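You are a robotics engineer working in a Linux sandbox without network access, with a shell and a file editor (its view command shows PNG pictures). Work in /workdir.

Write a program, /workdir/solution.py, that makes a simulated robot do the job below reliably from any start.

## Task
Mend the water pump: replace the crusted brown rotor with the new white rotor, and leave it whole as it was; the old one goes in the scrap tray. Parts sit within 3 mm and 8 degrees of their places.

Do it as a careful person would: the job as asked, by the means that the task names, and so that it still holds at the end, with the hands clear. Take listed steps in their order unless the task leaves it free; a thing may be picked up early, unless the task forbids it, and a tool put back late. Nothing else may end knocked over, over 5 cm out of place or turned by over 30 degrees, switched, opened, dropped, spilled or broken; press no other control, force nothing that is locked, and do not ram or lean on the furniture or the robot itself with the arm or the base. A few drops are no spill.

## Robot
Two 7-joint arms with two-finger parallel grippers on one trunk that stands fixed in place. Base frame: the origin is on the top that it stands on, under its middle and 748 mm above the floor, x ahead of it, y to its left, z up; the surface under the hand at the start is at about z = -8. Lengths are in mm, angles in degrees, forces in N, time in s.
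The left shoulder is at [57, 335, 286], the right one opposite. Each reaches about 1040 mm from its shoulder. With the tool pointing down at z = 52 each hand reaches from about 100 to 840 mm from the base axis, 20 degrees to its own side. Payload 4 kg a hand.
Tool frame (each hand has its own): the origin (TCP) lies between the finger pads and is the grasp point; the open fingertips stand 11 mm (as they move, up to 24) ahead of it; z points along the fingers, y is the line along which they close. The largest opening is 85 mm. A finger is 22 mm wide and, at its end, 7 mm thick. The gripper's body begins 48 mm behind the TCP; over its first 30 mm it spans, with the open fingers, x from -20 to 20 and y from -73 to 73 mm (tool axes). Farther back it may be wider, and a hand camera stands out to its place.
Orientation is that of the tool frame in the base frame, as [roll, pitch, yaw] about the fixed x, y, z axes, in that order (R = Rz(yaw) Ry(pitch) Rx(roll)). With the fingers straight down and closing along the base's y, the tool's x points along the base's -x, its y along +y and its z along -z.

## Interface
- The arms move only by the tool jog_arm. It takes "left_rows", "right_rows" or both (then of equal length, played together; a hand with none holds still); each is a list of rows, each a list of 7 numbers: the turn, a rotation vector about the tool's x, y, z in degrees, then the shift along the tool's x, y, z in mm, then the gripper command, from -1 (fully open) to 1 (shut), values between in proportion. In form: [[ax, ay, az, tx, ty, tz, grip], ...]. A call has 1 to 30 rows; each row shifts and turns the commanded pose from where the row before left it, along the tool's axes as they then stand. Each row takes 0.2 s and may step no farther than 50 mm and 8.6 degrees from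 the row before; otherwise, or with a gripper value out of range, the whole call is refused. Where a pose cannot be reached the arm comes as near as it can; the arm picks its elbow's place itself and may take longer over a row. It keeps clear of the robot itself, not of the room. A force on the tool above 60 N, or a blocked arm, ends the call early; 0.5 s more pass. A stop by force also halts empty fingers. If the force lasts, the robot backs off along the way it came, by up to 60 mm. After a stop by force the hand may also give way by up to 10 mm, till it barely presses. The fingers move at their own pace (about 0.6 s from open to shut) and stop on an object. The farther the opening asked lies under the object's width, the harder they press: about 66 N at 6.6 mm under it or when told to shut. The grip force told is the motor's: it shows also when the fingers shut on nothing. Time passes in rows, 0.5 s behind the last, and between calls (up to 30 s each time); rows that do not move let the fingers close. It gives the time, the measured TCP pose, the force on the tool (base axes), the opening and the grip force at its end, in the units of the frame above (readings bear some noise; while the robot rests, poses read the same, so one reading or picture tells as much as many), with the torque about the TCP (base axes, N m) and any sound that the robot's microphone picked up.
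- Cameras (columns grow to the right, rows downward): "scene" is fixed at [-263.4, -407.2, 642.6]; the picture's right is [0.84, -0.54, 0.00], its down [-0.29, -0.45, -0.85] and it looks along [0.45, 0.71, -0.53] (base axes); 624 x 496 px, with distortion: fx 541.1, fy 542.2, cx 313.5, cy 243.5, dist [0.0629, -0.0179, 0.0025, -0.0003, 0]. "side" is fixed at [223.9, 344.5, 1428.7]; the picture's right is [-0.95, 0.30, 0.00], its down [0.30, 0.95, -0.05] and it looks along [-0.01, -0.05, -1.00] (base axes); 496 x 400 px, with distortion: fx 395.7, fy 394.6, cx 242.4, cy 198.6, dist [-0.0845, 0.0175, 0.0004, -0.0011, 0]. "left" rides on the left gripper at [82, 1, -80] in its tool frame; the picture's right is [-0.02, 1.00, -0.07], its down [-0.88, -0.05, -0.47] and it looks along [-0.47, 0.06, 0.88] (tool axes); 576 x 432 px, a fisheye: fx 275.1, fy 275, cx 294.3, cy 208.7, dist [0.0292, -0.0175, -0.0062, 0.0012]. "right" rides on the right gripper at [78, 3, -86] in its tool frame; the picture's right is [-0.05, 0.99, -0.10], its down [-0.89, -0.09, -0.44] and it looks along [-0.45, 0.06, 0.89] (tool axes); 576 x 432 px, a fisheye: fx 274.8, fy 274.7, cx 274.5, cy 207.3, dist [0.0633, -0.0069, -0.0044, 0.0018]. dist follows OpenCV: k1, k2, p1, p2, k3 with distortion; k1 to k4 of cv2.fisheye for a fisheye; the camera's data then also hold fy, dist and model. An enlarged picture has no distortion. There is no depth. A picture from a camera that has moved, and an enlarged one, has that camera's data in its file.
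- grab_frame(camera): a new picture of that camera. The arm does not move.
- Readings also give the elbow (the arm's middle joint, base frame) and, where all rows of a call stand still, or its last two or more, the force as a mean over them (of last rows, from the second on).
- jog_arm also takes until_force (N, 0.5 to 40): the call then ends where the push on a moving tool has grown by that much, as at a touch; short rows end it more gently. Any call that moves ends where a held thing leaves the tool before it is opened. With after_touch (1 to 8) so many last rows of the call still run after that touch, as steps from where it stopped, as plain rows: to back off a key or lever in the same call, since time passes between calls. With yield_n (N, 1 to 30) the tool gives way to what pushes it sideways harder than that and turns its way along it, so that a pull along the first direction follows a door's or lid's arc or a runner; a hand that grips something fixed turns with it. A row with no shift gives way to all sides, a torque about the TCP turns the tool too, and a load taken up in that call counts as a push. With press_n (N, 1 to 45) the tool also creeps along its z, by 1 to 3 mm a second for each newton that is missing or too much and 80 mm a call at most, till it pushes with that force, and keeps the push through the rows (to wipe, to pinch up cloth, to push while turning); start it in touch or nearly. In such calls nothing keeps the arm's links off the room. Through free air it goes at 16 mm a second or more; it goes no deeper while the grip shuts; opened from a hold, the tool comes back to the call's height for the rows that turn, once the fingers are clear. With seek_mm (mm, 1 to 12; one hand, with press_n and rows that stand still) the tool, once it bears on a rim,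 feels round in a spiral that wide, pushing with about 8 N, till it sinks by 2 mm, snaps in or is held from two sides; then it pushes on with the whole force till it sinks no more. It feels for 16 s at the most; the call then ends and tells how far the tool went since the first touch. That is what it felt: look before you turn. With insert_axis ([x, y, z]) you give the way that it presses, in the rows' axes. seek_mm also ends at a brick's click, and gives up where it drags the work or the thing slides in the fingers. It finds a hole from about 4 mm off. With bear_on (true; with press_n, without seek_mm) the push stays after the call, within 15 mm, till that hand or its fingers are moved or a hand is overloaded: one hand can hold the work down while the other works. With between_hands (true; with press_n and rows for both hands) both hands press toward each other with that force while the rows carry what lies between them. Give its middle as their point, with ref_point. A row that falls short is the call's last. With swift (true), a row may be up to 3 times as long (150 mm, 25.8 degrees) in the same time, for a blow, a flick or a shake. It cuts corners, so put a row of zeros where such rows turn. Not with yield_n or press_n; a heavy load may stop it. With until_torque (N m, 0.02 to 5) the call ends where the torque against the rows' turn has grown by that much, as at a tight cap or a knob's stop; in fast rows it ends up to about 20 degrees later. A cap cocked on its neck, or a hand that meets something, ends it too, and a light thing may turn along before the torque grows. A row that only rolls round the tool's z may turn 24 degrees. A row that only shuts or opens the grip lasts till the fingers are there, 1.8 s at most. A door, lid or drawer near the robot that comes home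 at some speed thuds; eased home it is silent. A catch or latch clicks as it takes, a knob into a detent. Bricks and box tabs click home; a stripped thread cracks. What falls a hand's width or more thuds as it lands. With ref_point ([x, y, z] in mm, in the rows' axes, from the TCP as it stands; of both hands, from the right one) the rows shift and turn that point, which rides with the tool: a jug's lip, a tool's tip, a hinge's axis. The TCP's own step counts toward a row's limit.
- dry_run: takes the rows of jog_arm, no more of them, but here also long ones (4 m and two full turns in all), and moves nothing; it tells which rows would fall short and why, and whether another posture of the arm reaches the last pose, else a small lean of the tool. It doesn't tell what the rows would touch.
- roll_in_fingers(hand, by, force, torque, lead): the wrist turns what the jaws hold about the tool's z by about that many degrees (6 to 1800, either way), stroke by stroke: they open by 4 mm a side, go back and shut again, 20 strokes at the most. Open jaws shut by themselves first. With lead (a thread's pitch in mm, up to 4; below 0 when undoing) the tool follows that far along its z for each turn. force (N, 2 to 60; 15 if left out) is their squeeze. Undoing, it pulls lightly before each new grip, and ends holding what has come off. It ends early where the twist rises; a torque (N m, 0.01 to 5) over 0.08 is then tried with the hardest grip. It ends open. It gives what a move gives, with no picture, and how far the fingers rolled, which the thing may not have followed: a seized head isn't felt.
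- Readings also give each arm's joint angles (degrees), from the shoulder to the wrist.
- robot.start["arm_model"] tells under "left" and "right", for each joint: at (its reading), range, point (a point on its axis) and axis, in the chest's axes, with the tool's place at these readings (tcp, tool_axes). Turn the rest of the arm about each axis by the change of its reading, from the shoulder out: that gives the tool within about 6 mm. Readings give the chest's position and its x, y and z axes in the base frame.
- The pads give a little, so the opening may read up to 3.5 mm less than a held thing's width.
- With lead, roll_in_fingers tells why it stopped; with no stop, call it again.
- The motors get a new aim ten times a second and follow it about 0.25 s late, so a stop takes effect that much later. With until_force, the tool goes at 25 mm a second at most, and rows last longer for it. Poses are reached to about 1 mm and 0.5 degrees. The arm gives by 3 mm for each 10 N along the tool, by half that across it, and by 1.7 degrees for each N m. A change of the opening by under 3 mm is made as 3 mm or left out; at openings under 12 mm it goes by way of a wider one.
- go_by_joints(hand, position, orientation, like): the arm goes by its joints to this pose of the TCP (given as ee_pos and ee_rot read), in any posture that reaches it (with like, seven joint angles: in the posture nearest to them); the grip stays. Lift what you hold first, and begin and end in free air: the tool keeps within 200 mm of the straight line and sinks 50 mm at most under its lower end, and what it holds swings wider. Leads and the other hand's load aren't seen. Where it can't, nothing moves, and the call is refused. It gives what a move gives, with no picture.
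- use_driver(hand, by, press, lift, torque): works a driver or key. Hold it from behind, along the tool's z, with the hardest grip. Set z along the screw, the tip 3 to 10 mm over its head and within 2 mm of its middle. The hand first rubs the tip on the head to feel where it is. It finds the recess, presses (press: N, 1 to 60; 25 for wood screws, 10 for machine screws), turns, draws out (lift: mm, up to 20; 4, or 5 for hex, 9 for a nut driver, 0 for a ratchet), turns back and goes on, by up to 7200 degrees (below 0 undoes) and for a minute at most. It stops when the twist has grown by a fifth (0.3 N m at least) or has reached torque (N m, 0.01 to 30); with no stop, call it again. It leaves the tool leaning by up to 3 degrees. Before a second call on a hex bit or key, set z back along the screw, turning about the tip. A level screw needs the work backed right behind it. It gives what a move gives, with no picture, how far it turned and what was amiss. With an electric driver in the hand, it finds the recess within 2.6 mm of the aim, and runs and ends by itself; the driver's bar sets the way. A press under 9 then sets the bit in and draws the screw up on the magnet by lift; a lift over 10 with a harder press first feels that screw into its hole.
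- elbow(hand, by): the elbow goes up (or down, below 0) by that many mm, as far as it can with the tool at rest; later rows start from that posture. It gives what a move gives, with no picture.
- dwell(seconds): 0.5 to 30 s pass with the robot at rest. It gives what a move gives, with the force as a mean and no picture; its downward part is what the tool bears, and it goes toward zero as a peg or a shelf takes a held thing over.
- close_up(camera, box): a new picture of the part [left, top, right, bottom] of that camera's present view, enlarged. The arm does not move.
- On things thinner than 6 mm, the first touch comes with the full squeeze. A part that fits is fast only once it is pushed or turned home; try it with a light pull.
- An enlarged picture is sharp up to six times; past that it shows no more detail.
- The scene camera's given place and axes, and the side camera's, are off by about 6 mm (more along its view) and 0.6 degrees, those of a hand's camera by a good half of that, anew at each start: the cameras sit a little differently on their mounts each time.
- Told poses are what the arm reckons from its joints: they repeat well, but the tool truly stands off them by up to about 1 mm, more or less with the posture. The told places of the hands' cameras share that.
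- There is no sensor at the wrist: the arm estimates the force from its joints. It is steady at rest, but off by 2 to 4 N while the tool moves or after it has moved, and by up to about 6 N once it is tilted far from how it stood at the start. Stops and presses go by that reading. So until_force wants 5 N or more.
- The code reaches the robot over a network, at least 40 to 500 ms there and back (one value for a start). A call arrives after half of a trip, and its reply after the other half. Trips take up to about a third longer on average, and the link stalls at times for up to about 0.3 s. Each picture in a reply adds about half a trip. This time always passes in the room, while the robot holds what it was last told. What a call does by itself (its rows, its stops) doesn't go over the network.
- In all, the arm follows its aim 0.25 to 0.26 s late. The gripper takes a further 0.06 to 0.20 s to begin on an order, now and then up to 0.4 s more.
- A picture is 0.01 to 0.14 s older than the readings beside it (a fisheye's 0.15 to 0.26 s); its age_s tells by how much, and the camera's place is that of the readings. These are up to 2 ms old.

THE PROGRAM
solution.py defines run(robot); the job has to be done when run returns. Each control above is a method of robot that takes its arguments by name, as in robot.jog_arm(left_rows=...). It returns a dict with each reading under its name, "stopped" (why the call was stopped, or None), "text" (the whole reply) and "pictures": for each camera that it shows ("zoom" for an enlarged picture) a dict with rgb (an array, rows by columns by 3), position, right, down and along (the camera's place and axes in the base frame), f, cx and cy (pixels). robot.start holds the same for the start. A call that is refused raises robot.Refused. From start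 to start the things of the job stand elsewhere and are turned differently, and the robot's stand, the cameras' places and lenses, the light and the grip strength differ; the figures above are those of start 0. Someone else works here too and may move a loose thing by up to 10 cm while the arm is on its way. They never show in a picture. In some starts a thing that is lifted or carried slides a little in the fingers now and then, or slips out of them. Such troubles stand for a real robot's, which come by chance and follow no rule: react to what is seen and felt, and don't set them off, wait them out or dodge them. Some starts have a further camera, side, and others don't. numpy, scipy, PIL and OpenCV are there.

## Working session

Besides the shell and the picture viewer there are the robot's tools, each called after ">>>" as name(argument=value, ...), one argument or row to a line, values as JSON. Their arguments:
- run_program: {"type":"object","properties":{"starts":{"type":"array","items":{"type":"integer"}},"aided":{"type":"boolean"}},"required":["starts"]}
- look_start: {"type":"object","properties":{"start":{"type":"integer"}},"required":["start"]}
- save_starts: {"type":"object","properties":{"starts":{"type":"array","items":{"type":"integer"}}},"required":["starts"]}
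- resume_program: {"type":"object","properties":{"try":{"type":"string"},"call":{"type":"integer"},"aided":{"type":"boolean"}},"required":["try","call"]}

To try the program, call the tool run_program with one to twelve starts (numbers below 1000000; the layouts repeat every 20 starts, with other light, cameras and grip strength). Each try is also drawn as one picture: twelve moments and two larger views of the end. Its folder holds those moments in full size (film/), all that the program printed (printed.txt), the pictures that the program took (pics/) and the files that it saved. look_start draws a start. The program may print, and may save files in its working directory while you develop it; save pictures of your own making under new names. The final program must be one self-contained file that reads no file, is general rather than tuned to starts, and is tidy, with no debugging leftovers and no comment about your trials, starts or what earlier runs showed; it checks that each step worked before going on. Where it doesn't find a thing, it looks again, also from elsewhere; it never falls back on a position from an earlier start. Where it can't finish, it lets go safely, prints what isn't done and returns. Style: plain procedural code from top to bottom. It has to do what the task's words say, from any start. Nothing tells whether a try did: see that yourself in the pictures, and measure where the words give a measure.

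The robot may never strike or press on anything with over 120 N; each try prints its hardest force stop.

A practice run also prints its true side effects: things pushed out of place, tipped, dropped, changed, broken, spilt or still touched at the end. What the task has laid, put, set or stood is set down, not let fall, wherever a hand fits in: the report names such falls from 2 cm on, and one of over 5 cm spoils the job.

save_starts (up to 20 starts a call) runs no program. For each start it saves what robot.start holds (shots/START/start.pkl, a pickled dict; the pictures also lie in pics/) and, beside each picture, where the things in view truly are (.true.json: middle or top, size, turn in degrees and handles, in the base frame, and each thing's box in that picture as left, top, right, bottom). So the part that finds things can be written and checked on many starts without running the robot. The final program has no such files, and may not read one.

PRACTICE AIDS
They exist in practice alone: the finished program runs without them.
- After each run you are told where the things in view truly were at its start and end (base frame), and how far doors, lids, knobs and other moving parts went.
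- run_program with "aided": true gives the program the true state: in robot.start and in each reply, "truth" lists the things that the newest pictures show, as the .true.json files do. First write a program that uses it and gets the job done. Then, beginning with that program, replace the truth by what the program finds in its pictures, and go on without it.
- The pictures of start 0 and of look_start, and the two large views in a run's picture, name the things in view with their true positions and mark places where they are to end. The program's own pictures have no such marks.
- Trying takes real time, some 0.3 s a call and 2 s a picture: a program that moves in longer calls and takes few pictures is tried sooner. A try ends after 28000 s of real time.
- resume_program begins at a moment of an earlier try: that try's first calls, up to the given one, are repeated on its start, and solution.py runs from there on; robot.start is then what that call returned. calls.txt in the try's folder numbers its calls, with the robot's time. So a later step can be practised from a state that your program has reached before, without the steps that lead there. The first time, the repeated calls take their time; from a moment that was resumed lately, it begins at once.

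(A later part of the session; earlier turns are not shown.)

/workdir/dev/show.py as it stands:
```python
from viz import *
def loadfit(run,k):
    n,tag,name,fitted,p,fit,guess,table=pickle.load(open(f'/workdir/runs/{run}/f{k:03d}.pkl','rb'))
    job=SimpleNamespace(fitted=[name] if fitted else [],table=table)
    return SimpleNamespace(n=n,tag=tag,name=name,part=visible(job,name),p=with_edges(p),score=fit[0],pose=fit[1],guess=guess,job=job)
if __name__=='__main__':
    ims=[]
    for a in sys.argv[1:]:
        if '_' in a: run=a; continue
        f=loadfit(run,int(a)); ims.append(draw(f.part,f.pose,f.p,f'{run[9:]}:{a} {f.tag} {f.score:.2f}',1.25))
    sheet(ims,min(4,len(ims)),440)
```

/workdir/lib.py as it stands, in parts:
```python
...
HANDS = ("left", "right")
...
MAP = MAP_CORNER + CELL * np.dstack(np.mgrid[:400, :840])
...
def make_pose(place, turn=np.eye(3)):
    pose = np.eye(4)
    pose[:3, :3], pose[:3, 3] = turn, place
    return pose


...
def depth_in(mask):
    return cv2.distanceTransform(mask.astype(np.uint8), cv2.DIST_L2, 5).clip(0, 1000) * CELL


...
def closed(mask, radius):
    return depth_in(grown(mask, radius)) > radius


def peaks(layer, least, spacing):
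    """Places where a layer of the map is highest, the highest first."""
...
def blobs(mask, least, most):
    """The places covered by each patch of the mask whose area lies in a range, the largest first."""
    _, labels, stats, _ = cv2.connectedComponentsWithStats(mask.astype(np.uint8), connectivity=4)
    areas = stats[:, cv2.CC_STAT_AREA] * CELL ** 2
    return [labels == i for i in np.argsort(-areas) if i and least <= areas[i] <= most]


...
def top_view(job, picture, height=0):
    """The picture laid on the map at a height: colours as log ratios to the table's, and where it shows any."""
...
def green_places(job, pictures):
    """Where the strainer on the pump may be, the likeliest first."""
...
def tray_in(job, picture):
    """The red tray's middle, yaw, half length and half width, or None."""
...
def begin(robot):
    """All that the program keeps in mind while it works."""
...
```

>>> run_program(
  starts=[60,71,74,66,67,69,70,72,73,75,76,77],
  aided=true,
)

```text
start 60: the program ran to its end; ended at 489 s after 284 calls; force stops 0; side effects: none; picture: runs/016_start60/film.png
truly, at the start (base frame, mm): new white rotor middle [86.0, 566.0, 16.0], turned 37.0 degrees; filter ring middle [244.0, 227.0, 100.0], turned -83.0 degrees; chamber cover middle [244.0, 227.0, 88.0], turned -83.0 degrees; strainer middle [244.0, 227.0, 90.0], turned -83.0 degrees; pump scrap top [319.0, -64.0, -4.0], turned -98.0 degrees; pump leaflet middle [556.0, 346.0, 130.0], turned -78.0 degrees; scrap tray middle [319.0, -64.0, 5.0], turned -98.0 degrees; rotor rest middle [243.0, 513.0, 0.0], turned -77.0 degrees
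truly, at the end (base frame, mm): new white rotor middle [245.0, 228.0, 66.0], turned 39.0 degrees; filter ring middle [244.0, 228.0, 100.0], turned -83.0 degrees; chamber cover middle [244.0, 227.0, 88.0], turned -83.0 degrees; strainer middle [244.0, 227.0, 90.0], turned -83.0 degrees; crusted brown rotor middle [321.0, -61.0, 20.0], turned -108.0 degrees; pump scrap top [319.0, -64.0, -4.0], turned -98.0 degrees; rotor rest middle [243.0, 513.0, 0.0], turned -77.0 degrees; scrap tray middle [319.0, -64.0, 5.0], turned -98.0 degrees; pump leaflet middle [556.0, 346.0, 130.0], turned -78.0 degrees
The pump is mended and the old rotor is in the scrap tray.
calls 284 t 488.1 heard 107:pop 127:pop 254:snap 279:snap | mishaps

start 71: the program ran to its end; ended at 364 s after 265 calls; force stops 0; side effects: none; picture: runs/016_start71/film.png
truly, at the start (base frame, mm): new white rotor middle [235.0, -76.0, 22.0], turned 156.0 degrees; filter ring middle [250.0, -278.0, 106.0], turned -81.0 degrees; chamber cover middle [250.0, -278.0, 94.0], turned -81.0 degrees; strainer middle [250.0, -278.0, 96.0], turned -81.0 degrees; pump scrap top [279.0, -564.0, 2.0], turned -108.0 degrees; pump leaflet middle [465.0, -182.0, 140.0], turned -65.0 degrees; scrap tray middle [279.0, -564.0, 12.0], turned -108.0 degrees
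truly, at the end (base frame, mm): new white rotor middle [250.0, -279.0, 72.0], turned 159.0 degrees; filter ring middle [250.0, -277.0, 106.0], turned -82.0 degrees; chamber cover middle [250.0, -278.0, 94.0], turned -89.0 degrees; strainer middle [250.0, -278.0, 96.0], turned -81.0 degrees; crusted brown rotor middle [286.0, -563.0, 26.0], turned -45.0 degrees; pump scrap top [279.0, -564.0, 2.0], turned -108.0 degrees; rotor rest middle [226.0, 55.0, 6.0], turned -137.0 degrees; scrap tray middle [279.0, -564.0, 12.0], turned -108.0 degrees; pump leaflet middle [465.0, -182.0, 140.0], turned -65.0 degrees
The pump is mended and the old rotor is in the scrap tray.
calls 265 t 363.6 heard 90:pop 109:pop 234:snap 259:snap | mishaps

start 74: the program ran to its end; ended at 448 s after 252 calls; force stops 8, the hardest at 93 N; side effects: none; picture: runs/016_start74/film.png
truly, at the start (base frame, mm): new white rotor middle [16.0, 144.0, 18.0], turned 104.0 degrees; filter ring middle [241.0, -169.0, 102.0], turned -54.0 degrees; chamber cover middle [241.0, -169.0, 90.0], turned -54.0 degrees; strainer middle [241.0, -169.0, 92.0], turned -54.0 degrees; pump scrap top [353.0, -383.0, -2.0], turned -77.0 degrees; pump leaflet middle [531.0, -63.0, 127.0], turned -46.0 degrees; scrap tray middle [353.0, -383.0, 8.0], turned -77.0 degrees
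truly, at the end (base frame, mm): 
Stopped, as stopped in row 3 (left hand): the force on the tool passed its limit at 71 N (the readings are from after the stop); the commanded pose is now the measured one. Not done: the old rotor isn't in the scrap tray; the new rotor isn't fitted; the cover with the ring isn't fitted; the strainer isn't fitted.
calls 252 t 448.0 heard 122:pop 141:pop | mishaps 178:stopped in row 16 (left hand): the force on the to 189:stopped in row 3 (left hand): the force on the too 200:stopped in row 3 (left hand): the force on the too 210:stopped in row 15 (left hand): the force on the to 220:stopped in row 15 (left hand): the force on the to 230:stopped in row 15 (left hand): the force on the to 241:stopped in row 3 (left hand): the force on the too 252:stopped in row 3 (left hand): the force on the too

start 66: the program ran to its end; ended at 316 s after 232 calls; force stops 0; side effects: none; picture: runs/016_start66/film.png
truly, at the start (base frame, mm): new white rotor middle [242.0, 257.0, 16.0], turned -143.0 degrees; filter ring middle [223.0, 120.0, 100.0], turned -88.0 degrees; chamber cover middle [223.0, 120.0, 88.0], turned -88.0 degrees; strainer middle [223.0, 120.0, 90.0], turned -88.0 degrees; pump scrap top [206.0, -206.0, -4.0], turned -108.0 degrees; pump leaflet middle [544.0, 158.0, 131.0], turned -90.0 degrees
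truly, at the end (base frame, mm): 
The pump is mended and the old rotor is in the scrap tray.
calls 232 t 316.1 heard 57:pop 75:pop 194:snap 227:snap | mishaps

start 67: the program ran to its end; ended at 75 s after 73 calls; force stops 0; side effects: none; picture: runs/016_start67/film.png
truly, at the start (base frame, mm): new white rotor middle [190.0, 245.0, 19.0], turned -93.0 degrees; strainer middle [199.0, 104.0, 93.0], turned -90.0 degrees; pump scrap top [231.0, -178.0, -1.0], turned -73.0 degrees; pump leaflet middle [514.0, 63.0, 125.0], turned -80.0 degrees; scrap tray middle [231.0, -178.0, 10.0], turned -73.0 degrees
truly, at the end (base frame, mm): new white rotor middle [190.0, 245.0, 19.0], turned -93.0 degrees; filter ring middle [199.0, 104.0, 103.0], turned -90.0 degrees; chamber cover middle [199.0, 104.0, 91.0], turned -90.0 degrees; strainer middle [199.0, 104.0, 93.0], turned -90.0 degrees; pump scrap top [231.0, -178.0, -1.0], turned -73.0 degrees; rotor rest middle [180.0, 352.0, 3.0], turned -105.0 degrees
Stopped, as the pump is nowhere to be seen. Not done: the old rotor isn't in the scrap tray; the new rotor isn't fitted; the cover with the ring isn't fitted; the strainer isn't fitted.
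calls 73 t 74.1 heard | mishaps 73:the pump is nowhere to be seen

start 69: the program ran to its end; ended at 158 s after 133 calls; force stops 0; side effects: none; picture: runs/016_start69/film.png
truly, at the start (base frame, mm): new white rotor middle [261.0, 63.0, 16.0], turned 61.0 degrees; filter ring middle [167.0, -94.0, 101.0], turned -77.0 degrees; chamber cover middle [167.0, -94.0, 89.0], turned -77.0 degrees; strainer middle [167.0, -94.0, 91.0], turned -77.0 degrees; pump scrap top [243.0, -393.0, -4.0], turned -135.0 degrees; pump leaflet middle [482.0, -113.0, 133.0], turned -70.0 degrees; scrap tray middle [243.0, -393.0, 6.0], turned -135.0 degrees
truly, at the end (base frame, mm): 
Stopped, as the strainer isn't where it was. Not done: the old rotor isn't in the scrap tray; the new rotor isn't fitted; the cover with the ring isn't fitted; the strainer isn't fitted.
calls 133 t 157.9 heard | mishaps 13:the pump isn't where it seemed to be 91:the strainer isn't where it was 98:the strainer isn't where it was 105:the strainer isn't where it was 112:the strainer isn't where it was 120:the strainer isn't where it was 124:the strainer isn't where it was 128:the strainer isn't where it was

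start 70: the program ran to its end; ended at 378 s after 251 calls; force stops 0; side effects: none; picture: runs/016_start70/film.png
truly, at the start (base frame, mm): new white rotor middle [150.0, 269.0, 20.0], turned 102.0 degrees; filter ring middle [201.0, 130.0, 105.0], turned -78.0 degrees; chamber cover middle [201.0, 130.0, 93.0], turned -78.0 degrees; strainer middle [201.0, 130.0, 95.0], turned -78.0 degrees; pump scrap top [193.0, -214.0, 1.0], turned -50.0 degrees; pump leaflet middle [475.0, 229.0, 138.0], turned -80.0 degrees; rotor rest middle [164.0, 473.0, 4.0], turned -98.0 degrees
truly, at the end (base frame, mm): new white rotor middle [201.0, 131.0, 70.0], turned 165.0 degrees; filter ring middle [201.0, 130.0, 105.0], turned -78.0 degrees; chamber cover middle [201.0, 130.0, 93.0], turned -78.0 degrees; strainer middle [201.0, 130.0, 95.0], turned -78.0 degrees; crusted brown rotor middle [195.0, -215.0, 25.0], turned -55.0 degrees; pump scrap top [193.0, -215.0, 1.0], turned -50.0 degrees; rotor rest middle [164.0, 473.0, 4.0], turned -98.0 degrees; scrap tray middle [193.0, -215.0, 11.0], turned -50.0 degrees; pump leaflet middle [475.0, 229.0, 138.0], turned -80.0 degrees
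The pump is mended and the old rotor is in the scrap tray.
calls 251 t 377.5 heard 55:pop 74:pop 221:snap 246:snap | mishaps

start 72: the program ran to its end; ended at 316 s after 223 calls; force stops 0; side effects: none; picture: runs/016_start72/film.png
truly, at the start (base frame, mm): new white rotor middle [113.0, 168.0, 16.0], turned 178.0 degrees; strainer middle [185.0, 130.0, 90.0], turned -76.0 degrees; pump scrap top [256.0, -206.0, -4.0], turned -85.0 degrees; pump leaflet middle [492.0, 253.0, 124.0], turned -80.0 degrees; scrap tray middle [256.0, -206.0, 5.0], turned -85.0 degrees
truly, at the end (base frame, mm): new white rotor middle [186.0, 130.0, 66.0], turned -134.0 degrees; filter ring middle [185.0, 129.0, 100.0], turned -76.0 degrees; chamber cover middle [185.0, 130.0, 88.0], turned -76.0 degrees; strainer middle [185.0, 130.0, 90.0], turned -82.0 degrees; crusted brown rotor middle [260.0, -206.0, 20.0], turned -58.0 degrees; pump scrap top [256.0, -206.0, -4.0], turned -85.0 degrees; scrap tray middle [256.0, -206.0, 5.0], turned -85.0 degrees; rotor rest middle [59.0, 483.0, 0.0], turned -126.0 degrees; pump leaflet middle [492.0, 253.0, 124.0], turned -80.0 degrees
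The pump is mended and the old rotor is in the scrap tray.
calls 223 t 316.3 heard 54:pop 73:pop 193:snap 218:snap | mishaps

start 73: the program ran to its end; ended at 290 s after 218 calls; force stops 1, the hardest at 61 N; side effects: none; picture: runs/016_start73/film.png
truly, at the start (base frame, mm): new white rotor middle [85.0, 223.0, 21.0], turned 78.0 degrees; filter ring middle [165.0, 140.0, 106.0], turned -76.0 degrees; chamber cover middle [165.0, 140.0, 94.0], turned -76.0 degrees; strainer middle [165.0, 140.0, 96.0], turned -76.0 degrees; pump scrap top [182.0, -52.0, 1.0], turned -90.0 degrees; pump leaflet middle [410.0, 312.0, 124.0], turned -61.0 degrees; scrap tray middle [182.0, -52.0, 11.0], turned -90.0 degrees
truly, at the end (base frame, mm): new white rotor middle [165.0, 140.0, 71.0], turned 165.0 degrees; filter ring middle [164.0, 140.0, 106.0], turned -76.0 degrees; chamber cover middle [165.0, 140.0, 94.0], turned -76.0 degrees; strainer middle [165.0, 140.0, 96.0], turned -76.0 degrees; crusted brown rotor middle [181.0, -52.0, 25.0], turned -103.0 degrees; pump scrap top [182.0, -52.0, 1.0], turned -90.0 degrees; pump leaflet middle [407.0, 316.0, 124.0], turned -60.0 degrees; scrap tray middle [182.0, -52.0, 11.0], turned -90.0 degrees; rotor rest middle [114.0, 490.0, 5.0], turned -127.0 degrees
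The pump is mended and the old rotor is in the scrap tray.
calls 218 t 290.0 heard 55:pop 78:pop 187:snap 213:snap | mishaps 6:stopped in row 10 (left hand): the force on the to

start 75: the program ran to its end; ended at 377 s after 243 calls; force stops 0; side effects: none; picture: runs/016_start75/film.png
truly, at the start (base frame, mm): new white rotor middle [140.0, 222.0, 19.0], turned 31.0 degrees; filter ring middle [239.0, 26.0, 103.0], turned -76.0 degrees; chamber cover middle [239.0, 26.0, 91.0], turned -76.0 degrees; strainer middle [239.0, 26.0, 93.0], turned -76.0 degrees; pump scrap top [255.0, -273.0, -2.0], turned -67.0 degrees; pump leaflet middle [528.0, 37.0, 133.0], turned -66.0 degrees; scrap tray middle [255.0, -273.0, 8.0], turned -67.0 degrees
truly, at the end (base frame, mm): new white rotor middle [239.0, 25.0, 69.0], turned 105.0 degrees; filter ring middle [238.0, 25.0, 103.0], turned -77.0 degrees; chamber cover middle [239.0, 26.0, 91.0], turned -72.0 degrees; strainer middle [239.0, 26.0, 93.0], turned -75.0 degrees; crusted brown rotor middle [259.0, -270.0, 22.0], turned -60.0 degrees; pump scrap top [255.0, -273.0, -2.0], turned -67.0 degrees; scrap tray middle [255.0, -273.0, 8.0], turned -67.0 degrees; rotor rest middle [168.0, 338.0, 3.0], turned -91.0 degrees
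The pump is mended and the old rotor is in the scrap tray.
calls 243 t 377.2 heard 57:pop 80:pop 211:snap 238:snap | mishaps

start 76: the program ran to its end; ended at 138 s after 121 calls; force stops 0; side effects: none; picture: runs/016_start76/film.png
truly, at the start (base frame, mm): new white rotor middle [296.0, 255.0, 21.0], turned -148.0 degrees; filter ring middle [194.0, 90.0, 105.0], turned -89.0 degrees; chamber cover middle [194.0, 90.0, 93.0], turned -89.0 degrees; strainer middle [194.0, 90.0, 95.0], turned -89.0 degrees; pump scrap top [102.0, -174.0, 1.0], turned -104.0 degrees; pump leaflet middle [538.0, 127.0, 120.0], turned -89.0 degrees; rotor rest middle [212.0, 428.0, 5.0], turned -74.0 degrees
truly, at the end (base frame, mm): new white rotor middle [296.0, 255.0, 21.0], turned -148.0 degrees; filter ring middle [194.0, 90.0, 105.0], turned -89.0 degrees; chamber cover middle [194.0, 90.0, 93.0], turned -89.0 degrees; strainer middle [194.0, 90.0, 95.0], turned -89.0 degrees; pump scrap top [102.0, -174.0, 1.0], turned -104.0 degrees; rotor rest middle [212.0, 428.0, 5.0], turned -74.0 degrees; scrap tray middle [102.0, -174.0, 11.0], turned -104.0 degrees; pump leaflet middle [538.0, 127.0, 120.0], turned -89.0 degrees
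Stopped, as the strainer isn't where it was. Not done: the old rotor isn't in the scrap tray; the new rotor isn't fitted; the cover with the ring isn't fitted; the strainer isn't fitted.
calls 121 t 138.3 heard | mishaps 84:the strainer isn't where it was 88:the strainer isn't where it was 92:the strainer isn't where it was 96:the strainer isn't where it was 104:the strainer isn't where it was 108:the strainer isn't where it was 116:the strainer isn't where it was 120:the strainer isn't where it was

start 77: the program ran to its end; ended at 346 s after 226 calls; force stops 0; side effects: none; picture: runs/016_start77/film.png
truly, at the start (base frame, mm): 
truly, at the end (base frame, mm): 
The pump is mended and the old rotor is in the scrap tray.
calls 226 t 345.9 heard 55:pop 76:pop 194:snap 214:snap | mishaps
```

```bash
cd /workdir; for s in 67 69 76; do echo == $s; grep -v '^\S*   \.' runs/016_start$s/log.txt | cut -c1-150 | head -14; done; echo == 73; head -8 runs/016_start73/log.txt | cut -c1-150; echo == 74;  awk '$1>=174 && $1<=190' runs/016_start74/log.txt | cut -c1-150
```

```text
== 67
3 STEP find_pump
7 fit1 sight strainer 0.48 <193.7 101.9 66.0 y0 t0.0> d [-0.3 -0.1 0.0] TRUE [199.0 104.0 93.0] -90.00 0
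8 fit2 sight strainer 0.29 <459.0 -9.1 66.0 y0 t0.0> d [7.0 -1.1 0.0] TRUE [199.0 104.0 93.0] -90.00 0
9 fit3 sight strainer 0.25 <441.8 87.9 66.0 y0 t0.0> d [-20.2 5.9 0.0] TRUE [199.0 104.0 93.0] -90.00 0
13 fit4 sight strainer 0.59 <187.9 103.7 66.0 y0 t0.0> d [-2.1 -0.3 0.0] TRUE [199.0 104.0 93.0] -90.00 0
14 fit5 sight strainer 0.29 <459.4 83.3 66.0 y0 t0.0> d [-2.6 1.3 0.0] TRUE [199.0 104.0 93.0] -90.00 0
18 fit6 sight strainer 0.43 <205.1 97.8 66.0 y0 t0.0> d [3.1 -8.2 0.0] TRUE [199.0 104.0 93.0] -90.00 0
19 fit7 sight strainer 0.23 <393.9 217.9 66.0 y0 t0.0> d [-24.1 15.9 0.0] TRUE [199.0 104.0 93.0] -90.00 0
20 fit8 sight strainer 0.27 <471.1 90.7 66.0 y0 t0.0> d [11.1 6.7 0.0] TRUE [199.0 104.0 93.0] -90.00 0
27 fit9 sight strainer 0.18 <417.1 220.6 66.0 y0 t0.0> d [-6.9 16.6 0.0] TRUE [199.0 104.0 93.0] -90.00 0
28 fit10 sight strainer 0.26 <436.5 63.6 66.0 y0 t0.0> d [-23.5 -22.4 0.0] TRUE [199.0 104.0 93.0] -90.00 0
32 fit11 sight strainer 0.49 <199.6 107.9 66.0 y0 t0.0> d [1.6 3.9 0.0] TRUE [199.0 104.0 93.0] -90.00 0
33 fit12 sight strainer 0.40 <449.6 -49.2 66.0 y0 t0.0> d [1.6 -5.2 0.0] TRUE [199.0 104.0 93.0] -90.00 0
37 fit13 sight strainer 0.50 <193.8 101.7 66.0 y0 t0.0> d [-4.2 -4.3 0.0] TRUE [199.0 104.0 93.0] -90.00 0
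== 69
3 STEP find_pump
7 fit1 sight strainer 0.63 <162.0 -92.8 66.0 y0 t0.0> d [-2.0 1.2 0.0]
13 fit2 sight strainer 0.58 <167.7 -93.3 70.9 y0 t0.0> d [5.6 -0.6 4.9]
13 MISHAP the pump isn't where it seemed to be
13 STEP find_pump
17 fit3 sight strainer 0.44 <166.1 -92.7 66.0 y0 t0.0> d [-1.9 -0.7 0.0]
18 fit4 sight strainer 0.23 <342.1 13.5 66.0 y0 t0.0> d [-23.9 1.5 0.0]
19 fit5 sight strainer 0.43 <426.7 -105.0 66.0 y0 t0.0> d [-3.3 -1.0 0.0]
23 fit6 sight strainer 0.59 <160.1 -96.7 66.0 y0 t0.0> d [-1.9 1.3 0.0]
24 fit7 sight strainer 0.21 <419.4 -104.3 66.0 y0 t0.0> d [-2.6 -8.3 0.0]
28 fit8 sight strainer 0.25 <355.7 -232.0 66.0 y0 t0.0> d [-24.3 24.0 0.0]
32 fit9 sight strainer 0.45 <166.4 -98.1 66.0 y0 t0.0> d [-1.6 -0.1 0.0]
33 fit10 sight strainer 0.26 <344.8 28.4 66.0 y0 t0.0> d [-21.2 12.4 0.0]
37 fit11 sight strainer 0.62 <165.8 -88.5 66.0 y0 t0.0> d [-8.2 13.5 0.0] TRUE [167.0 -94.0 91.0] -77.00 0
== 76
3 STEP find_pump
7 fit1 sight strainer 0.87 <192.8 90.2 66.0 y0 t0.0> d [-1.2 0.2 0.0] TRUE [194.0 90.0 95.0] -89.00 0
10 fit2 sight strainer 0.95 <190.3 89.5 62.2 y0 t0.0> d [-2.5 -0.7 -3.8] TRUE [194.0 90.0 95.0] -89.00 0
13 fit3 sight strainer 0.87 <193.0 89.2 62.9 y0 t0.0> d [2.7 -0.3 0.7] TRUE [194.0 90.0 95.0] -89.00 0
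22 fit4 sight strainer 0.53 <193.2 90.4 67.1 y0 t0.0> d [0.2 1.2 -4.1] TRUE [194.0 90.0 95.0] -89.00 0
25 fit5 sight strainer 0.74 <192.5 90.0 67.3 y0 t0.0> d [-0.5 0.8 -4.0] TRUE [194.0 90.0 95.0] -89.00 0
28 fit6 sight strainer 0.93 <192.9 92.8 63.2 y0 t0.0> d [-0.1 3.6 -8.1] TRUE [194.0 90.0 95.0] -89.00 0
31 fit7 sight strainer 0.46 <193.7 91.8 67.7 y0 t0.0> d [0.7 2.6 -3.5] TRUE [194.0 90.0 95.0] -89.00 0
31 calibrated right [1.9 -1.9 -6.0 -0.8 0.0 -0.0 1.5 0.8] [-0.0 -0.2 0.8 0.0 0.2 -2.4]
34 pump <194.5 90.0 -2.7 y-90 t0.0> table -2.74
34 STEP find_tray
69 tray [103.8 -165.7 76.0 52.1 44.4]
69 STEP open_pump
72 spots [-146.4 88.9 -2.2] [-146.4 133.2 -2.1] [-146.4 177.6 -2.0] [-146.4 291.5 -1.1] [299.3 249.0 -0.8] [-136.7 333.9 -0.8]
== 73
3   . go_ r t2 0 <261.5 -94.3 364.9 y169 t179.8> F [-0.5 0.8 0.1] g85.1 q3=-0 q7=120 
3 STEP find_pump
4   . go_ l t6 0 <343.0 456.4 364.8 y144 t179.9> F [0.8 0.4 -0.8] g85.1 q3=8 q7=-120 
6   . jog l t8 11 <312.0 520.4 251.5 y124 t172.2> F [-0.8 0.7 -0.3] g85.1 q3=12 q7=-86 stopped in row 10 (left hand): the force on the tool passed its
6 MISHAP stopped in row 10 (left hand): the force on the tool passed its limit at 61 N (the readings are from after the stop); the commanded pose is n
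6 STEP find_pump
8   . jog r t13 16 <295.6 139.6 302.2 y78 t179.8> F [-1.4 -0.2 -0.2] g85.1 q3=9 q7=18 
10 fit1 sight strainer 0.91 <162.2 136.2 66.0 y0 t0.0> d [0.2 0.2 0.0] TRUE [165.0 140.0 96.0] -76.00 0
== 74
174   . jog l t324 7 <249.4 33.9 52.0 y-69 t179.9> F [1.4 0.9 1.7] g24.8 q3=-1 q7=11 UF
175   . jog l t326 1 <249.4 33.8 52.0 y-69 t179.9> F [1.4 0.6 1.4] g43.2 q3=-1 q7=11 
176   . jog l t328 4 <249.4 34.4 106.8 y-69 t179.9> F [2.1 -0.4 0.7] g43.2 q3=-2 q7=11 
178   . jog l t332 17 <381.7 342.3 213.6 y-13 t171.6> F [2.2 0.9 0.1] g43.2 q3=26 q7=7 stopped in row 16 (left hand): the force on the tool passed its
178 MISHAP stopped in row 16 (left hand): the force on the tool passed its limit at 78 N (the readings are from after the stop); the commanded pose is
178 STEP scrap old rotor
180   . jog l t337 15 <253.3 34.2 316.8 y-57 t177.6> F [0.6 -0.5 -0.7] g43.2 q3=-2 q7=2 
181   . jog l t338 2 <250.0 33.8 304.0 y-58 t179.9> F [2.5 0.5 0.3] g43.2 q3=-3 q7=-0 
182 spots [249.8 35.7 -10.6] [-110.7 -249.6 -3.4] [-78.0 -280.5 2.1] [105.2 58.8 3.5] [398.2 83.9 5.3] [-143.5 -220.7 6.4]
183 scores [88.0]
183 fit58 identify old rotor 0.88 <250.0 33.2 -5.9 y-10 t0.0> d [0.2 -2.5 0.1]
185   . jog r t344 10 <357.0 -384.7 304.1 y-10 t179.8> F [0.8 0.1 -0.6] g85.2 q3=-9 q7=-0 
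186 tray [357.3 -384.7 13.2 42.0 58.6]
188   . jog l t349 16 <340.9 367.9 214.9 y3 t174.2> F [-20.6 -35.5 -10.2] g43.2 q3=24 q7=-4 
189   . jog l t351 3 <341.5 361.3 216.2 y4 t174.7> F [1.8 -0.1 0.8] g43.2 q3=23 q7=-4 stopped in row 3 (left hand): the force on the tool passed its l
189 MISHAP stopped in row 3 (left hand): the force on the tool passed its limit at 70 N (the readings are from after the stop); the commanded pose is 
189 STEP scrap old rotor
```

```bash
cd /workdir && grep 'sight strainer' runs/016_start76/log.txt | tail -3 | cut -c1-120;  grep 'sight strainer' runs/016_start69/log.txt | tail -3 | cut -c1-120; cd dev; python show.py 016_start67 1 4 6 016_start69 2 $(grep 'sight strainer' ../runs/016_start69/log.txt | tail -1 | sed 's/.*fit\([0-9]*\) .*/\1/') 016_start76 4 6 $(grep 'sight strainer' ../runs/016_start76/log.txt | tail -1 | sed 's/.*fit\([0-9]*\) .*/\1/')
```

```text
112 fit20 sight strainer 0.60 <195.8 91.6 71.3 y-90 t0.0> d [1.3 1.5 0.0] TRUE [194.0 90.0 95.0] -89.00 0
116 fit21 sight strainer 0.52 <197.0 93.2 71.3 y-90 t0.0> d [1.2 1.7 0.0] TRUE [194.0 90.0 95.0] -89.00 0
120 fit22 sight strainer 0.51 <195.6 92.0 71.3 y-90 t0.0> d [1.1 2.0 0.0] TRUE [194.0 90.0 95.0] -89.00 0
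124 fit36 sight strainer 0.59 <167.1 -95.6 66.6 y-75 t0.0> d [0.3 -0.3 0.0]
128 fit37 sight strainer 0.56 <167.2 -95.5 66.6 y-75 t0.0> d [0.5 -0.2 0.0]
132 fit38 sight strainer 0.58 <167.5 -95.6 66.6 y-75 t0.0> d [0.8 -0.3 0.0]
```

View /workdir/pics/m.png

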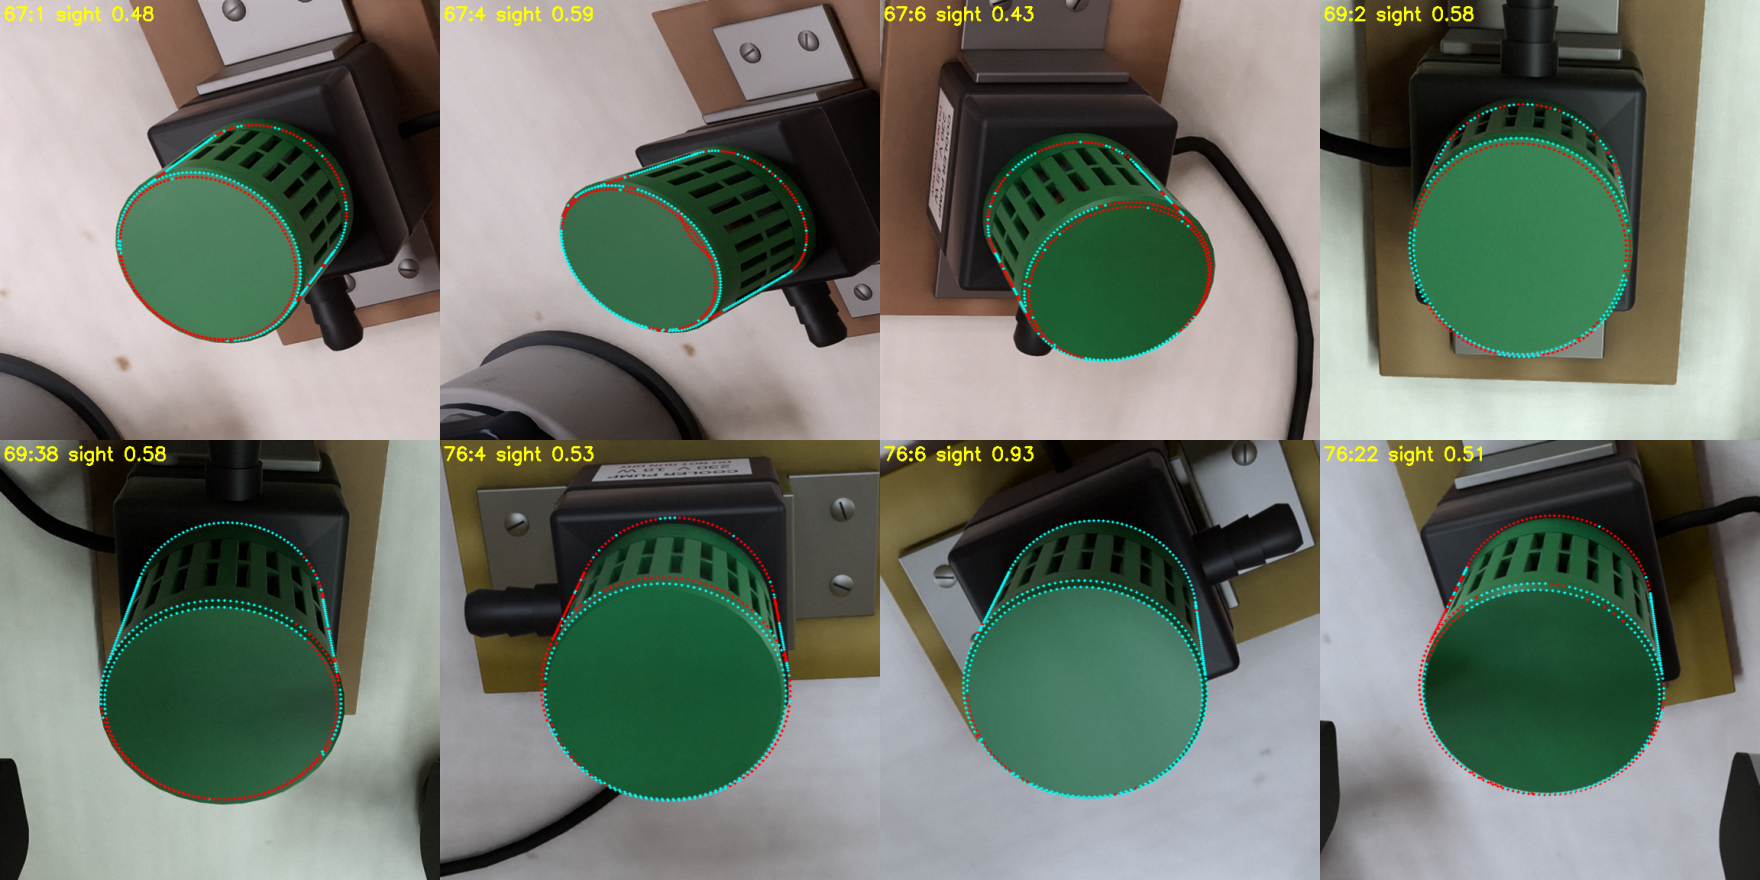

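```bash
cd /workdir && for s in 60 71 74 76; do echo == $s; grep -E 'spots|STEP|tray|calibrated|identify new rotor 0.[5-9]' runs/016_start$s/log.txt | awk '$1<125' | cut -c1-150 | head -19; done; grep -h calibrated runs/01[456]*/log.txt | cut -c1-70; awk '$1>=34 && $1<=69' runs/016_start76/log.txt | cut -c1-90; grep -n grab runs/016_start76/calls.txt | head -12
```

```text
== 60
3 STEP find_pump
34 calibrated right [-2.8 0.2 1.2 -0.0 -0.0 0.3 -2.9 0.6] [-0.1 -0.1 0.1 0.2 0.4 -0.1 0.0 -0.2 0.2 -0.2 0.0 -0.3]
37 STEP find_tray
40 tray [320.8 -61.2 82.4 57.8 47.6]
40 STEP open_pump
43 spots [314.3 232.6 3.6] [349.0 205.6 9.2] [591.9 99.6 10.2] [391.4 115.0 10.7] [507.1 128.5 13.1] [457.0 323.2 14.5]
50 spots [365.7 174.9 8.1] [390.8 86.2 10.3] [338.7 211.5 16.9] [381.2 132.4 18.4] [487.2 196.1 20.6] [620.3 103.5 20.7]
56 spots [440.5 397.2 13.5] [469.4 291.2 15.1] [349.9 189.0 15.3] [430.9 466.6 17.1] [506.1 441.6 30.2] [467.5 362.5 30.6]
63 spots [418.6 12.7 6.6] [443.7 -24.0 7.4] [316.4 226.7 10.9] [403.2 55.1 11.7] [478.4 -52.9 13.5] [532.3 -56.7 14.7]
70 spots [538.9 -56.3 14.4] [496.4 175.0 14.7] [583.2 -58.3 15.9] [373.1 177.0 17.8] [317.1 229.0 19.7] [413.5 34.3 22.2]
77 spots [549.3 112.3 9.3] [387.3 121.9 18.6] [314.0 231.8 19.6] [468.3 270.4 21.4] [489.5 231.8 21.9] [373.8 166.3 25.9]
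81 spots [376.2 142.5 9.4] [389.7 75.0 25.6] [401.3 30.6 26.5] [493.9 186.8 27.4] [557.5 129.0 28.0] [517.0 148.2 37.9]
85 spots [487.8 -63.0 4.6] [624.7 -57.3 5.7] [410.7 25.7 11.5] [451.1 -38.0 12.6] [395.2 91.2 13.1] [532.1 -61.1 14.4]
92 spots [-121.2 345.3 0.7] [439.9 -15.3 15.3] [630.7 -57.7 20.6] [405.2 71.5 21.5] [416.7 29.1 22.3] [576.7 -48.0 22.9]
96 spots [83.7 569.7 3.8] [234.2 519.5 16.0]
97 fit35 identify new rotor 0.95 <82.1 572.4 -6.3 y-23 t0.0> d [-1.6 2.7 1.2] TRUE [86.0 566.0 16.0] 37.00 0
== 71
3 STEP find_pump
53 calibrated left [-1.1 -4.2 0.6 -0.1 -0.1 -0.0 2.2 -3.3] [0.1 -0.0 0.3 0.0 0.0 0.1 0.1 -0.0 -0.2 -0.2 -0.0 -0.2]
56 STEP find_tray
61 tray [284.8 -562.6 71.6 51.5 44.0]
61 STEP open_pump
64 spots [-61.8 -441.4 2.9] [329.8 -117.4 8.0] [324.0 -281.3 9.7] [405.0 -395.1 10.9] [381.9 -333.4 15.5] [439.7 -360.4 15.7]
72 spots [456.5 -175.3 11.4] [379.4 -339.3 14.3] [452.7 -260.2 14.7] [462.3 -406.8 14.8] [408.3 -289.2 14.9] [327.3 -115.5 15.6]
79 spots [239.7 -74.4 7.5] [361.3 -305.9 13.0] [324.6 -280.8 17.7] [320.7 -101.4 18.1] [303.4 -45.4 18.3] [538.7 37.5 24.6]
80 fit25 identify new rotor 0.81 <234.1 -76.2 -1.6 y-24 t0.0> d [-5.6 -1.8 0.8] TRUE [235.0 -76.0 22.0] 156.00 0
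118 STEP scrap old rotor
123 tray [285.5 -563.1 72.5 51.2 44.2]
== 74
3 STEP find_pump
36 calibrated left [-2.2 0.9 3.4 -0.1 -0.2 -0.0 1.8 3.1] [-0.1 -0.1 0.0 -0.1 0.5 -0.2 0.1 -0.1 0.2 -0.0 -0.1 0.0]
39 STEP find_tray
45 tray [357.4 -384.9 13.4 41.9 58.7]
45 STEP open_pump
50 spots [306.8 -139.7 4.4] [67.7 -486.7 5.4] [31.1 -461.6 7.8] [540.0 -2.8 8.7] [383.9 -160.9 8.7] [464.8 31.9 12.7]
57 spots [367.8 -28.0 6.0] [410.2 -87.8 8.4] [356.2 -151.4 13.5] [577.9 -307.6 14.3] [431.4 -213.1 14.4] [394.8 -172.6 14.6]
64 spots [488.2 -143.3 10.2] [382.1 -156.8 15.0] [482.4 34.1 15.1] [409.1 122.7 15.2] [411.1 37.9 15.6] [416.8 -183.8 16.4]
71 spots [310.1 -142.2 11.7] [441.2 -219.3 14.8] [493.2 -273.3 16.1] [354.4 -149.9 17.3] [499.0 -57.3 18.0] [543.3 -300.2 18.1]
78 spots [58.6 -476.8 1.3] [486.6 -110.5 8.9] [428.8 -195.3 14.9] [22.0 -451.7 15.7] [396.0 -164.5 18.1] [311.2 -139.4 18.9]
85 spots [581.8 -256.1 13.7] [539.4 -200.2 15.9] [412.2 -74.9 17.7] [537.5 -298.5 18.4] [605.0 -306.2 20.4] [394.8 -173.2 21.8]
91 spots [-144.4 -200.8 -4.9] [-71.2 -299.1 -4.6] [104.2 51.7 1.8] [-107.8 -272.2 3.8] [406.9 96.0 9.6] [416.5 26.6 9.7]
98 spots [-67.0 -327.4 8.5] [455.5 -109.6 9.2] [-109.4 -267.7 17.5] [-151.8 -207.9 17.9] [528.7 -294.6 18.6] [-151.8 -340.9 20.7]
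105 spots [372.2 88.8 1.1] [443.5 11.7 9.5] [628.6 115.8 16.6] [503.3 -69.2 16.7] [584.3 239.2 17.6] [539.9 283.6 17.8]
112 spots [15.5 146.9 2.4] [102.3 40.9 8.0] [333.6 35.1 10.4] [483.9 77.5 12.5] [536.0 197.1 12.9] [81.1 79.5 14.9]
113 fit45 identify new rotor 0.84 <16.5 143.4 -5.8 y-17 t0.0> d [1.0 -3.5 0.2]
== 76
3 STEP find_pump
31 calibrated right [1.9 -1.9 -6.0 -0.8 0.0 -0.0 1.5 0.8] [-0.0 -0.2 0.8 0.0 0.2 -2.4]
34 STEP find_tray
69 tray [103.8 -165.7 76.0 52.1 44.4]
69 STEP open_pump
72 spots [-146.4 88.9 -2.2] [-146.4 133.2 -2.1] [-146.4 177.6 -2.0] [-146.4 291.5 -1.1] [299.3 249.0 -0.8] [-136.7 333.9 -0.8]
79 spots [296.7 249.2 -2.8] [447.2 197.1 8.1] [314.1 2.2 8.4] [289.0 50.4 9.1] [-151.0 243.4 9.4] [437.6 301.3 12.0]
80 fit12 identify new rotor 0.83 <292.8 250.6 -3.5 y32 t0.0> d [-3.9 1.5 -0.8] TRUE [296.0 255.0 21.0] -148.00 0
84 STEP open_pump
88 STEP open_pump
92 STEP open_pump
96 STEP open_pump
104 STEP open_pump
108 STEP open_pump
116 STEP open_pump
33 calibrated right [-0.8 -0.1 -5.5 -0.2 -0.0 -0.0 -0.4 2.5] [-0.1 -0.
32 calibrated right [3.3 -1.3 5.5 0.0 0.1 -0.0 3.7 -3.1] [0.1 -0.0 0.1
29 calibrated right [-2.5 -0.9 -7.8 -1.0 -0.0 0.2 -1.7 2.1] [-0.0 0.2 
117 calibrated left [1.7 0.6 3.8 0.2 0.1 -0.1 0.1 -1.6] [0.0 -0.4 0.3 
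37 calibrated left [-3.2 -0.6 2.7 0.2 -0.1 0.2 3.3 1.1] [-0.0 -0.0 0.1
29 calibrated right [0.1 1.8 -4.6 -0.2 0.1 0.3 0.4 -0.2] [-0.1 -0.2 0.
117 calibrated left [-1.7 3.6 2.9 -0.1 -0.0 0.1 1.3 -1.1] [0.0 0.0 -0.
30 calibrated left [-0.5 1.3 4.8 0.1 0.0 0.2 -0.8 3.2] [-0.0 -0.0 -0.0
32 calibrated right [-3.1 1.4 0.5 -0.1 -0.1 0.1 -3.9 -0.4] [-0.0 -0.2 
32 calibrated right [0.0 2.3 0.4 0.1 0.1 0.3 -0.6 -1.7] [-0.0 -0.2 0.0
34 calibrated right [-2.8 0.2 1.2 -0.0 -0.0 0.3 -2.9 0.6] [-0.1 -0.1 0
176 calibrated left [-1.0 3.9 5.1 -0.3 -0.2 -0.1 3.6 -6.3] [0.1 -0.1 0
34 calibrated right [1.0 0.7 0.2 0.3 -0.0 -0.2 1.2 -0.3] [-0.0 -0.2 0.
121 calibrated left [-1.5 0.1 2.5 0.3 -0.1 0.0 0.0 -0.3] [0.0 0.2 -0.1
61 calibrated left [0.3 -6.7 4.9 -0.9 0.0 0.0 -0.8 -0.3] [0.0 -0.3 1.1
32 calibrated right [-2.3 -2.8 -0.1 0.2 -0.1 0.0 -1.2 4.1] [0.0 -0.1 -
121 calibrated left [-1.6 1.0 -1.2 -0.0 -0.1 -0.1 -1.0 1.0] [-0.0 -0.0
53 calibrated left [-1.1 -4.2 0.6 -0.1 -0.1 -0.0 2.2 -3.3] [0.1 -0.0 0
159 calibrated right [0.7 1.6 -1.7 0.1 0.1 0.1 0.2 0.1] [-0.0 0.0 0.2 
34 calibrated right [2.2 -1.3 -4.9 -0.0 0.3 0.3 4.1 2.4] [-0.0 0.1 0.1
119 calibrated left [1.4 0.0 -1.9 0.2 0.0 -0.1 -1.6 0.5] [0.1 0.1 0.2 
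34 calibrated right [0.5 -3.1 -4.9 -0.3 0.0 -0.0 1.4 3.5] [0.1 -0.0 -0
36 calibrated left [-2.2 0.9 3.4 -0.1 -0.2 -0.0 1.8 3.1] [-0.1 -0.1 0.
34 calibrated right [5.6 -3.0 2.6 0.1 0.2 0.0 6.6 -0.9] [0.0 -0.1 0.4 
127 calibrated left [-4.2 -0.8 4.6 0.2 -0.1 0.1 0.8 -1.0] [-0.0 0.2 -0
31 calibrated right [1.9 -1.9 -6.0 -0.8 0.0 -0.0 1.5 0.8] [-0.0 -0.2 0
34 calibrated right [-1.4 1.0 -3.9 0.1 -0.1 -0.0 -1.0 1.7] [0.1 -0.1 0
122 calibrated left [3.6 -0.6 -3.1 0.1 0.2 0.0 -0.9 -0.1] [0.0 -0.0 0.
34 pump <194.5 90.0 -2.7 y-90 t0.0> table -2.74
34 STEP find_tray
36   . jog r t42 4 <195.2 89.8 306.8 y72 t179.6> F [-1.1 1.8 -0.4] g84.8 q3=-12 q7=-3 
39   . jog r t44 7 <85.7 90.0 307.7 y86 t179.7> F [-0.2 4.2 -1.7] g84.8 q3=-16 q7=-4 
41   . go_ l t50 0 <369.6 348.8 364.8 y-117 t179.9> F [-1.7 0.8 1.4] g85.3 q3=10 q7=120 
43   . jog l t54 17 <320.2 547.7 219.2 y-40 t179.9> F [-1.2 0.2 -1.0] g85.3 q3=30 q7=88 
45   . jog r t56 8 <195.7 200.4 307.1 y76 t179.8> F [0.5 2.5 -1.7] g84.8 q3=-11 q7=-4 
48   . jog r t59 10 <195.5 -20.6 306.8 y66 t179.6> F [-1.1 4.2 -2.3] g84.8 q3=-10 q7=-0 
51   . jog r t62 8 <305.5 89.6 306.0 y60 t179.7> F [-1.9 0.9 0.3] g84.8 q3=-5 q7=-1 
54   . jog r t64 5 <273.9 42.2 306.8 y63 t179.7> F [-1.5 3.2 -1.4] g84.8 q3=-6 q7=1 
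57   . jog r t67 10 <61.1 129.7 307.5 y90 t179.8> F [-2.4 3.0 -1.8] g84.8 q3=-19 q7=-6 
60   . jog r t70 13 <381.1 -0.1 306.0 y46 t179.6> F [-2.5 2.2 -0.9] g84.8 q3=-0 q7=0 
63   . jog l t72 7 <229.6 623.7 219.6 y-20 t179.6> F [-0.4 -0.1 -0.1] g85.3 q3=39 q7=91 
65   . jog r t76 13 <188.2 257.4 306.9 y75 t179.5> F [-2.8 1.8 -0.7] g84.8 q3=-10 q7=-6 
68   . jog r t79 14 <103.6 -87.5 307.6 y90 t179.6> F [-2.6 2.4 -1.2] g84.8 q3=-14 q7=14 
69 tray [103.8 -165.7 76.0 52.1 44.4]
69 STEP open_pump
1:1 0.1 s grab_frame
2:2 0.3 s grab_frame
6:6 6.3 s grab_frame
34:34 40.0 s grab_frame
37:37 41.8 s grab_frame
40:40 44.1 s grab_frame
46:46 56.6 s grab_frame
49:49 59.4 s grab_frame
52:52 61.9 s grab_frame
55:55 63.8 s grab_frame
58:58 66.7 s grab_frame
61:61 70.1 s grab_frame
```

```bash
cd /workdir && cat > dev/t9.py <<'E'
from viz import *
class R:
    Refused=ValueError
    def __init__(s,st): s.start=st
    def grab_frame(s,camera): return dict(s.start,text='')
lib.log_call=lambda *a:0
def truth(n):
    return {t['name']:t for m in (n%20,n%20+20) for f in glob.glob(f'/workdir/shots/{m}/pics/*.true.json') for t in (lambda j:j if isinstance(j,list) else j.get('things',[]))(json.load(open(f)))}
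def small_things(job, pictures):
    votes = np.zeros(MAP.shape[:2])
    for picture in pictures:
        tint, shown = top_view(job, picture, 20)
        dark = shown & (tint.mean(2) < -0.35)
        for patch in blobs(closed(dark, 8), 13 ** 2, 55 ** 2):
            if np.ptp(tint[patch].mean(0)) < 0.2 and depth_in(patch).max() > 6 and depth_in(shown)[patch].min()>4:
                votes += np.exp(-(np.linalg.norm(MAP - MAP[patch].mean(0), axis=2) / 30) ** 2)
    return list(peaks(votes * np.exp(-np.linalg.norm(MAP - [150,job.pump[1,3]], axis=2) / 250)*((job.beyond==0)|~job.charted), 0.1, 80))
if __name__=='__main__':
  for n in range(40):
    st=pickle.load(open(f'/workdir/shots/{n}/start.pkl','rb')); job=begin(R(st)); T=truth(n)
    fixed=[p for c,p in st['pictures'].items() if c not in HANDS]; al=fixed+list(job.lens.values())
    job.pump=make_pose([*green_places(job,al)[0],0])
    print(n,len(fixed),T.get('new white rotor',{}).get('centre',[])[:2],[tuple(map(int,g)) for g in small_things(job,al)[:3]],'tray',[t and tuple(map(int,t[:2])) for t in [tray_in(job,p) for p in fixed]] if job.tray is None else '')
E
cd dev; python t9.py
```

```text
0 2 [86.0, 566.0] [(42, 380), (-150, 378), (62, 560)] tray 
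1 2 [165.0, 297.0] [(168, 298), (626, 80), (144, 506)] tray [(110, -126), (121, -120)]
2 2 [188.0, 296.0] [(186, 296), (400, 232), (54, 288)] tray 
3 2 [247.0, 204.0] [(30, 282), (446, 274), (22, 368)] tray 
4 2 [260.0, 73.0] [(256, 68), (28, 236)] tray 
5 2 [153.0, 148.0] [(48, 284), (354, 322), (22, 372)] tray 
6 2 [242.0, 257.0] [(200, 246), (278, 264), (-146, 372)] tray 
7 2 [190.0, 245.0] [(160, 234), (550, 220), (102, -308)] tray [None, (231, -170)]
8 2 [148.0, 251.0] [(376, 560), (568, 408), (396, -80)] tray [(138, -68), (134, -57)]
9 2 [261.0, 63.0] [(266, 62), (350, 20), (532, -138)] tray 
10 2 [150.0, 269.0] [(158, 284), (26, 284), (28, 370)] tray 
11 2 [235.0, -76.0] [(202, -78), (148, -722), (382, 148)] tray 
12 2 [113.0, 168.0] [(86, 292), (-154, 54), (562, 288)] tray 
13 2 [85.0, 223.0] [(76, 286), (30, 352), (616, 324)] tray 
14 2 [16.0, 144.0] [(32, -310), (288, -394), (96, -446)] tray 
15 2 [140.0, 222.0] [(148, 228), (620, 62)] tray 
16 2 [296.0, 255.0] [(296, 250), (36, 378), (66, 284)] tray [None, (111, -175)]
17 2 [] [(350, 396), (622, 236), (-146, -142)] tray 
18 2 [] [(364, 354), (522, 240), (478, 326)] tray 
19 2 [] [(162, 220), (398, 336), (70, -292)] tray 
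20 2 [86.0, 566.0] [(72, 284), (58, 376), (142, 494)] tray 
21 2 [165.0, 297.0] [(170, 294), (72, 296), (82, 376)] tray [(131, -128), None]
22 2 [188.0, 296.0] [(184, 292), (406, 152), (476, 328)] tray 
23 2 [247.0, 204.0] [(498, 334), (430, 282), (452, -166)] tray 
24 2 [260.0, 73.0] [(28, -376), (230, 68), (474, 236)] tray 
25 2 [153.0, 148.0] [(60, 290), (610, 368), (410, 398)] tray [(182, -41), (159, -29)]
26 2 [242.0, 257.0] [(220, 238), (56, 282), (-128, 144)] tray 
27 2 [190.0, 245.0] [(90, 218), (434, 166), (492, 270)] tray 
28 2 [148.0, 251.0] [(26, 298), (32, 384), (330, 486)] tray [(150, -76), (129, -52)]
29 2 [261.0, 63.0] [(256, 24), (628, -74)] tray 
30 2 [150.0, 269.0] [(152, 268), (74, 288), (422, 432)] tray 
31 2 [235.0, -76.0] [(-76, -434), (250, -112), (556, -300)] tray 
32 2 [113.0, 168.0] [(442, 424), (580, 30), (632, 342)] tray 
33 2 [85.0, 223.0] [(42, 368), (312, 418), (630, 292)] tray [None, (190, -59)]
34 2 [16.0, 144.0] [(66, -290), (22, 144), (70, 302)] tray 
35 2 [140.0, 222.0] [(138, 220), (452, 210), (28, 348)] tray 
36 2 [296.0, 255.0] [(300, 260), (304, 490), (446, -228)] tray [(106, -171), (99, -175)]
37 2 [] [(284, 382), (28, -170), (622, 260)] tray 
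38 2 [] [(418, 140), (562, 216), (386, 66)] tray 
39 2 [] [(98, 284), (152, 220), (442, 358)] tray [(183, -164), (185, -168)]
```

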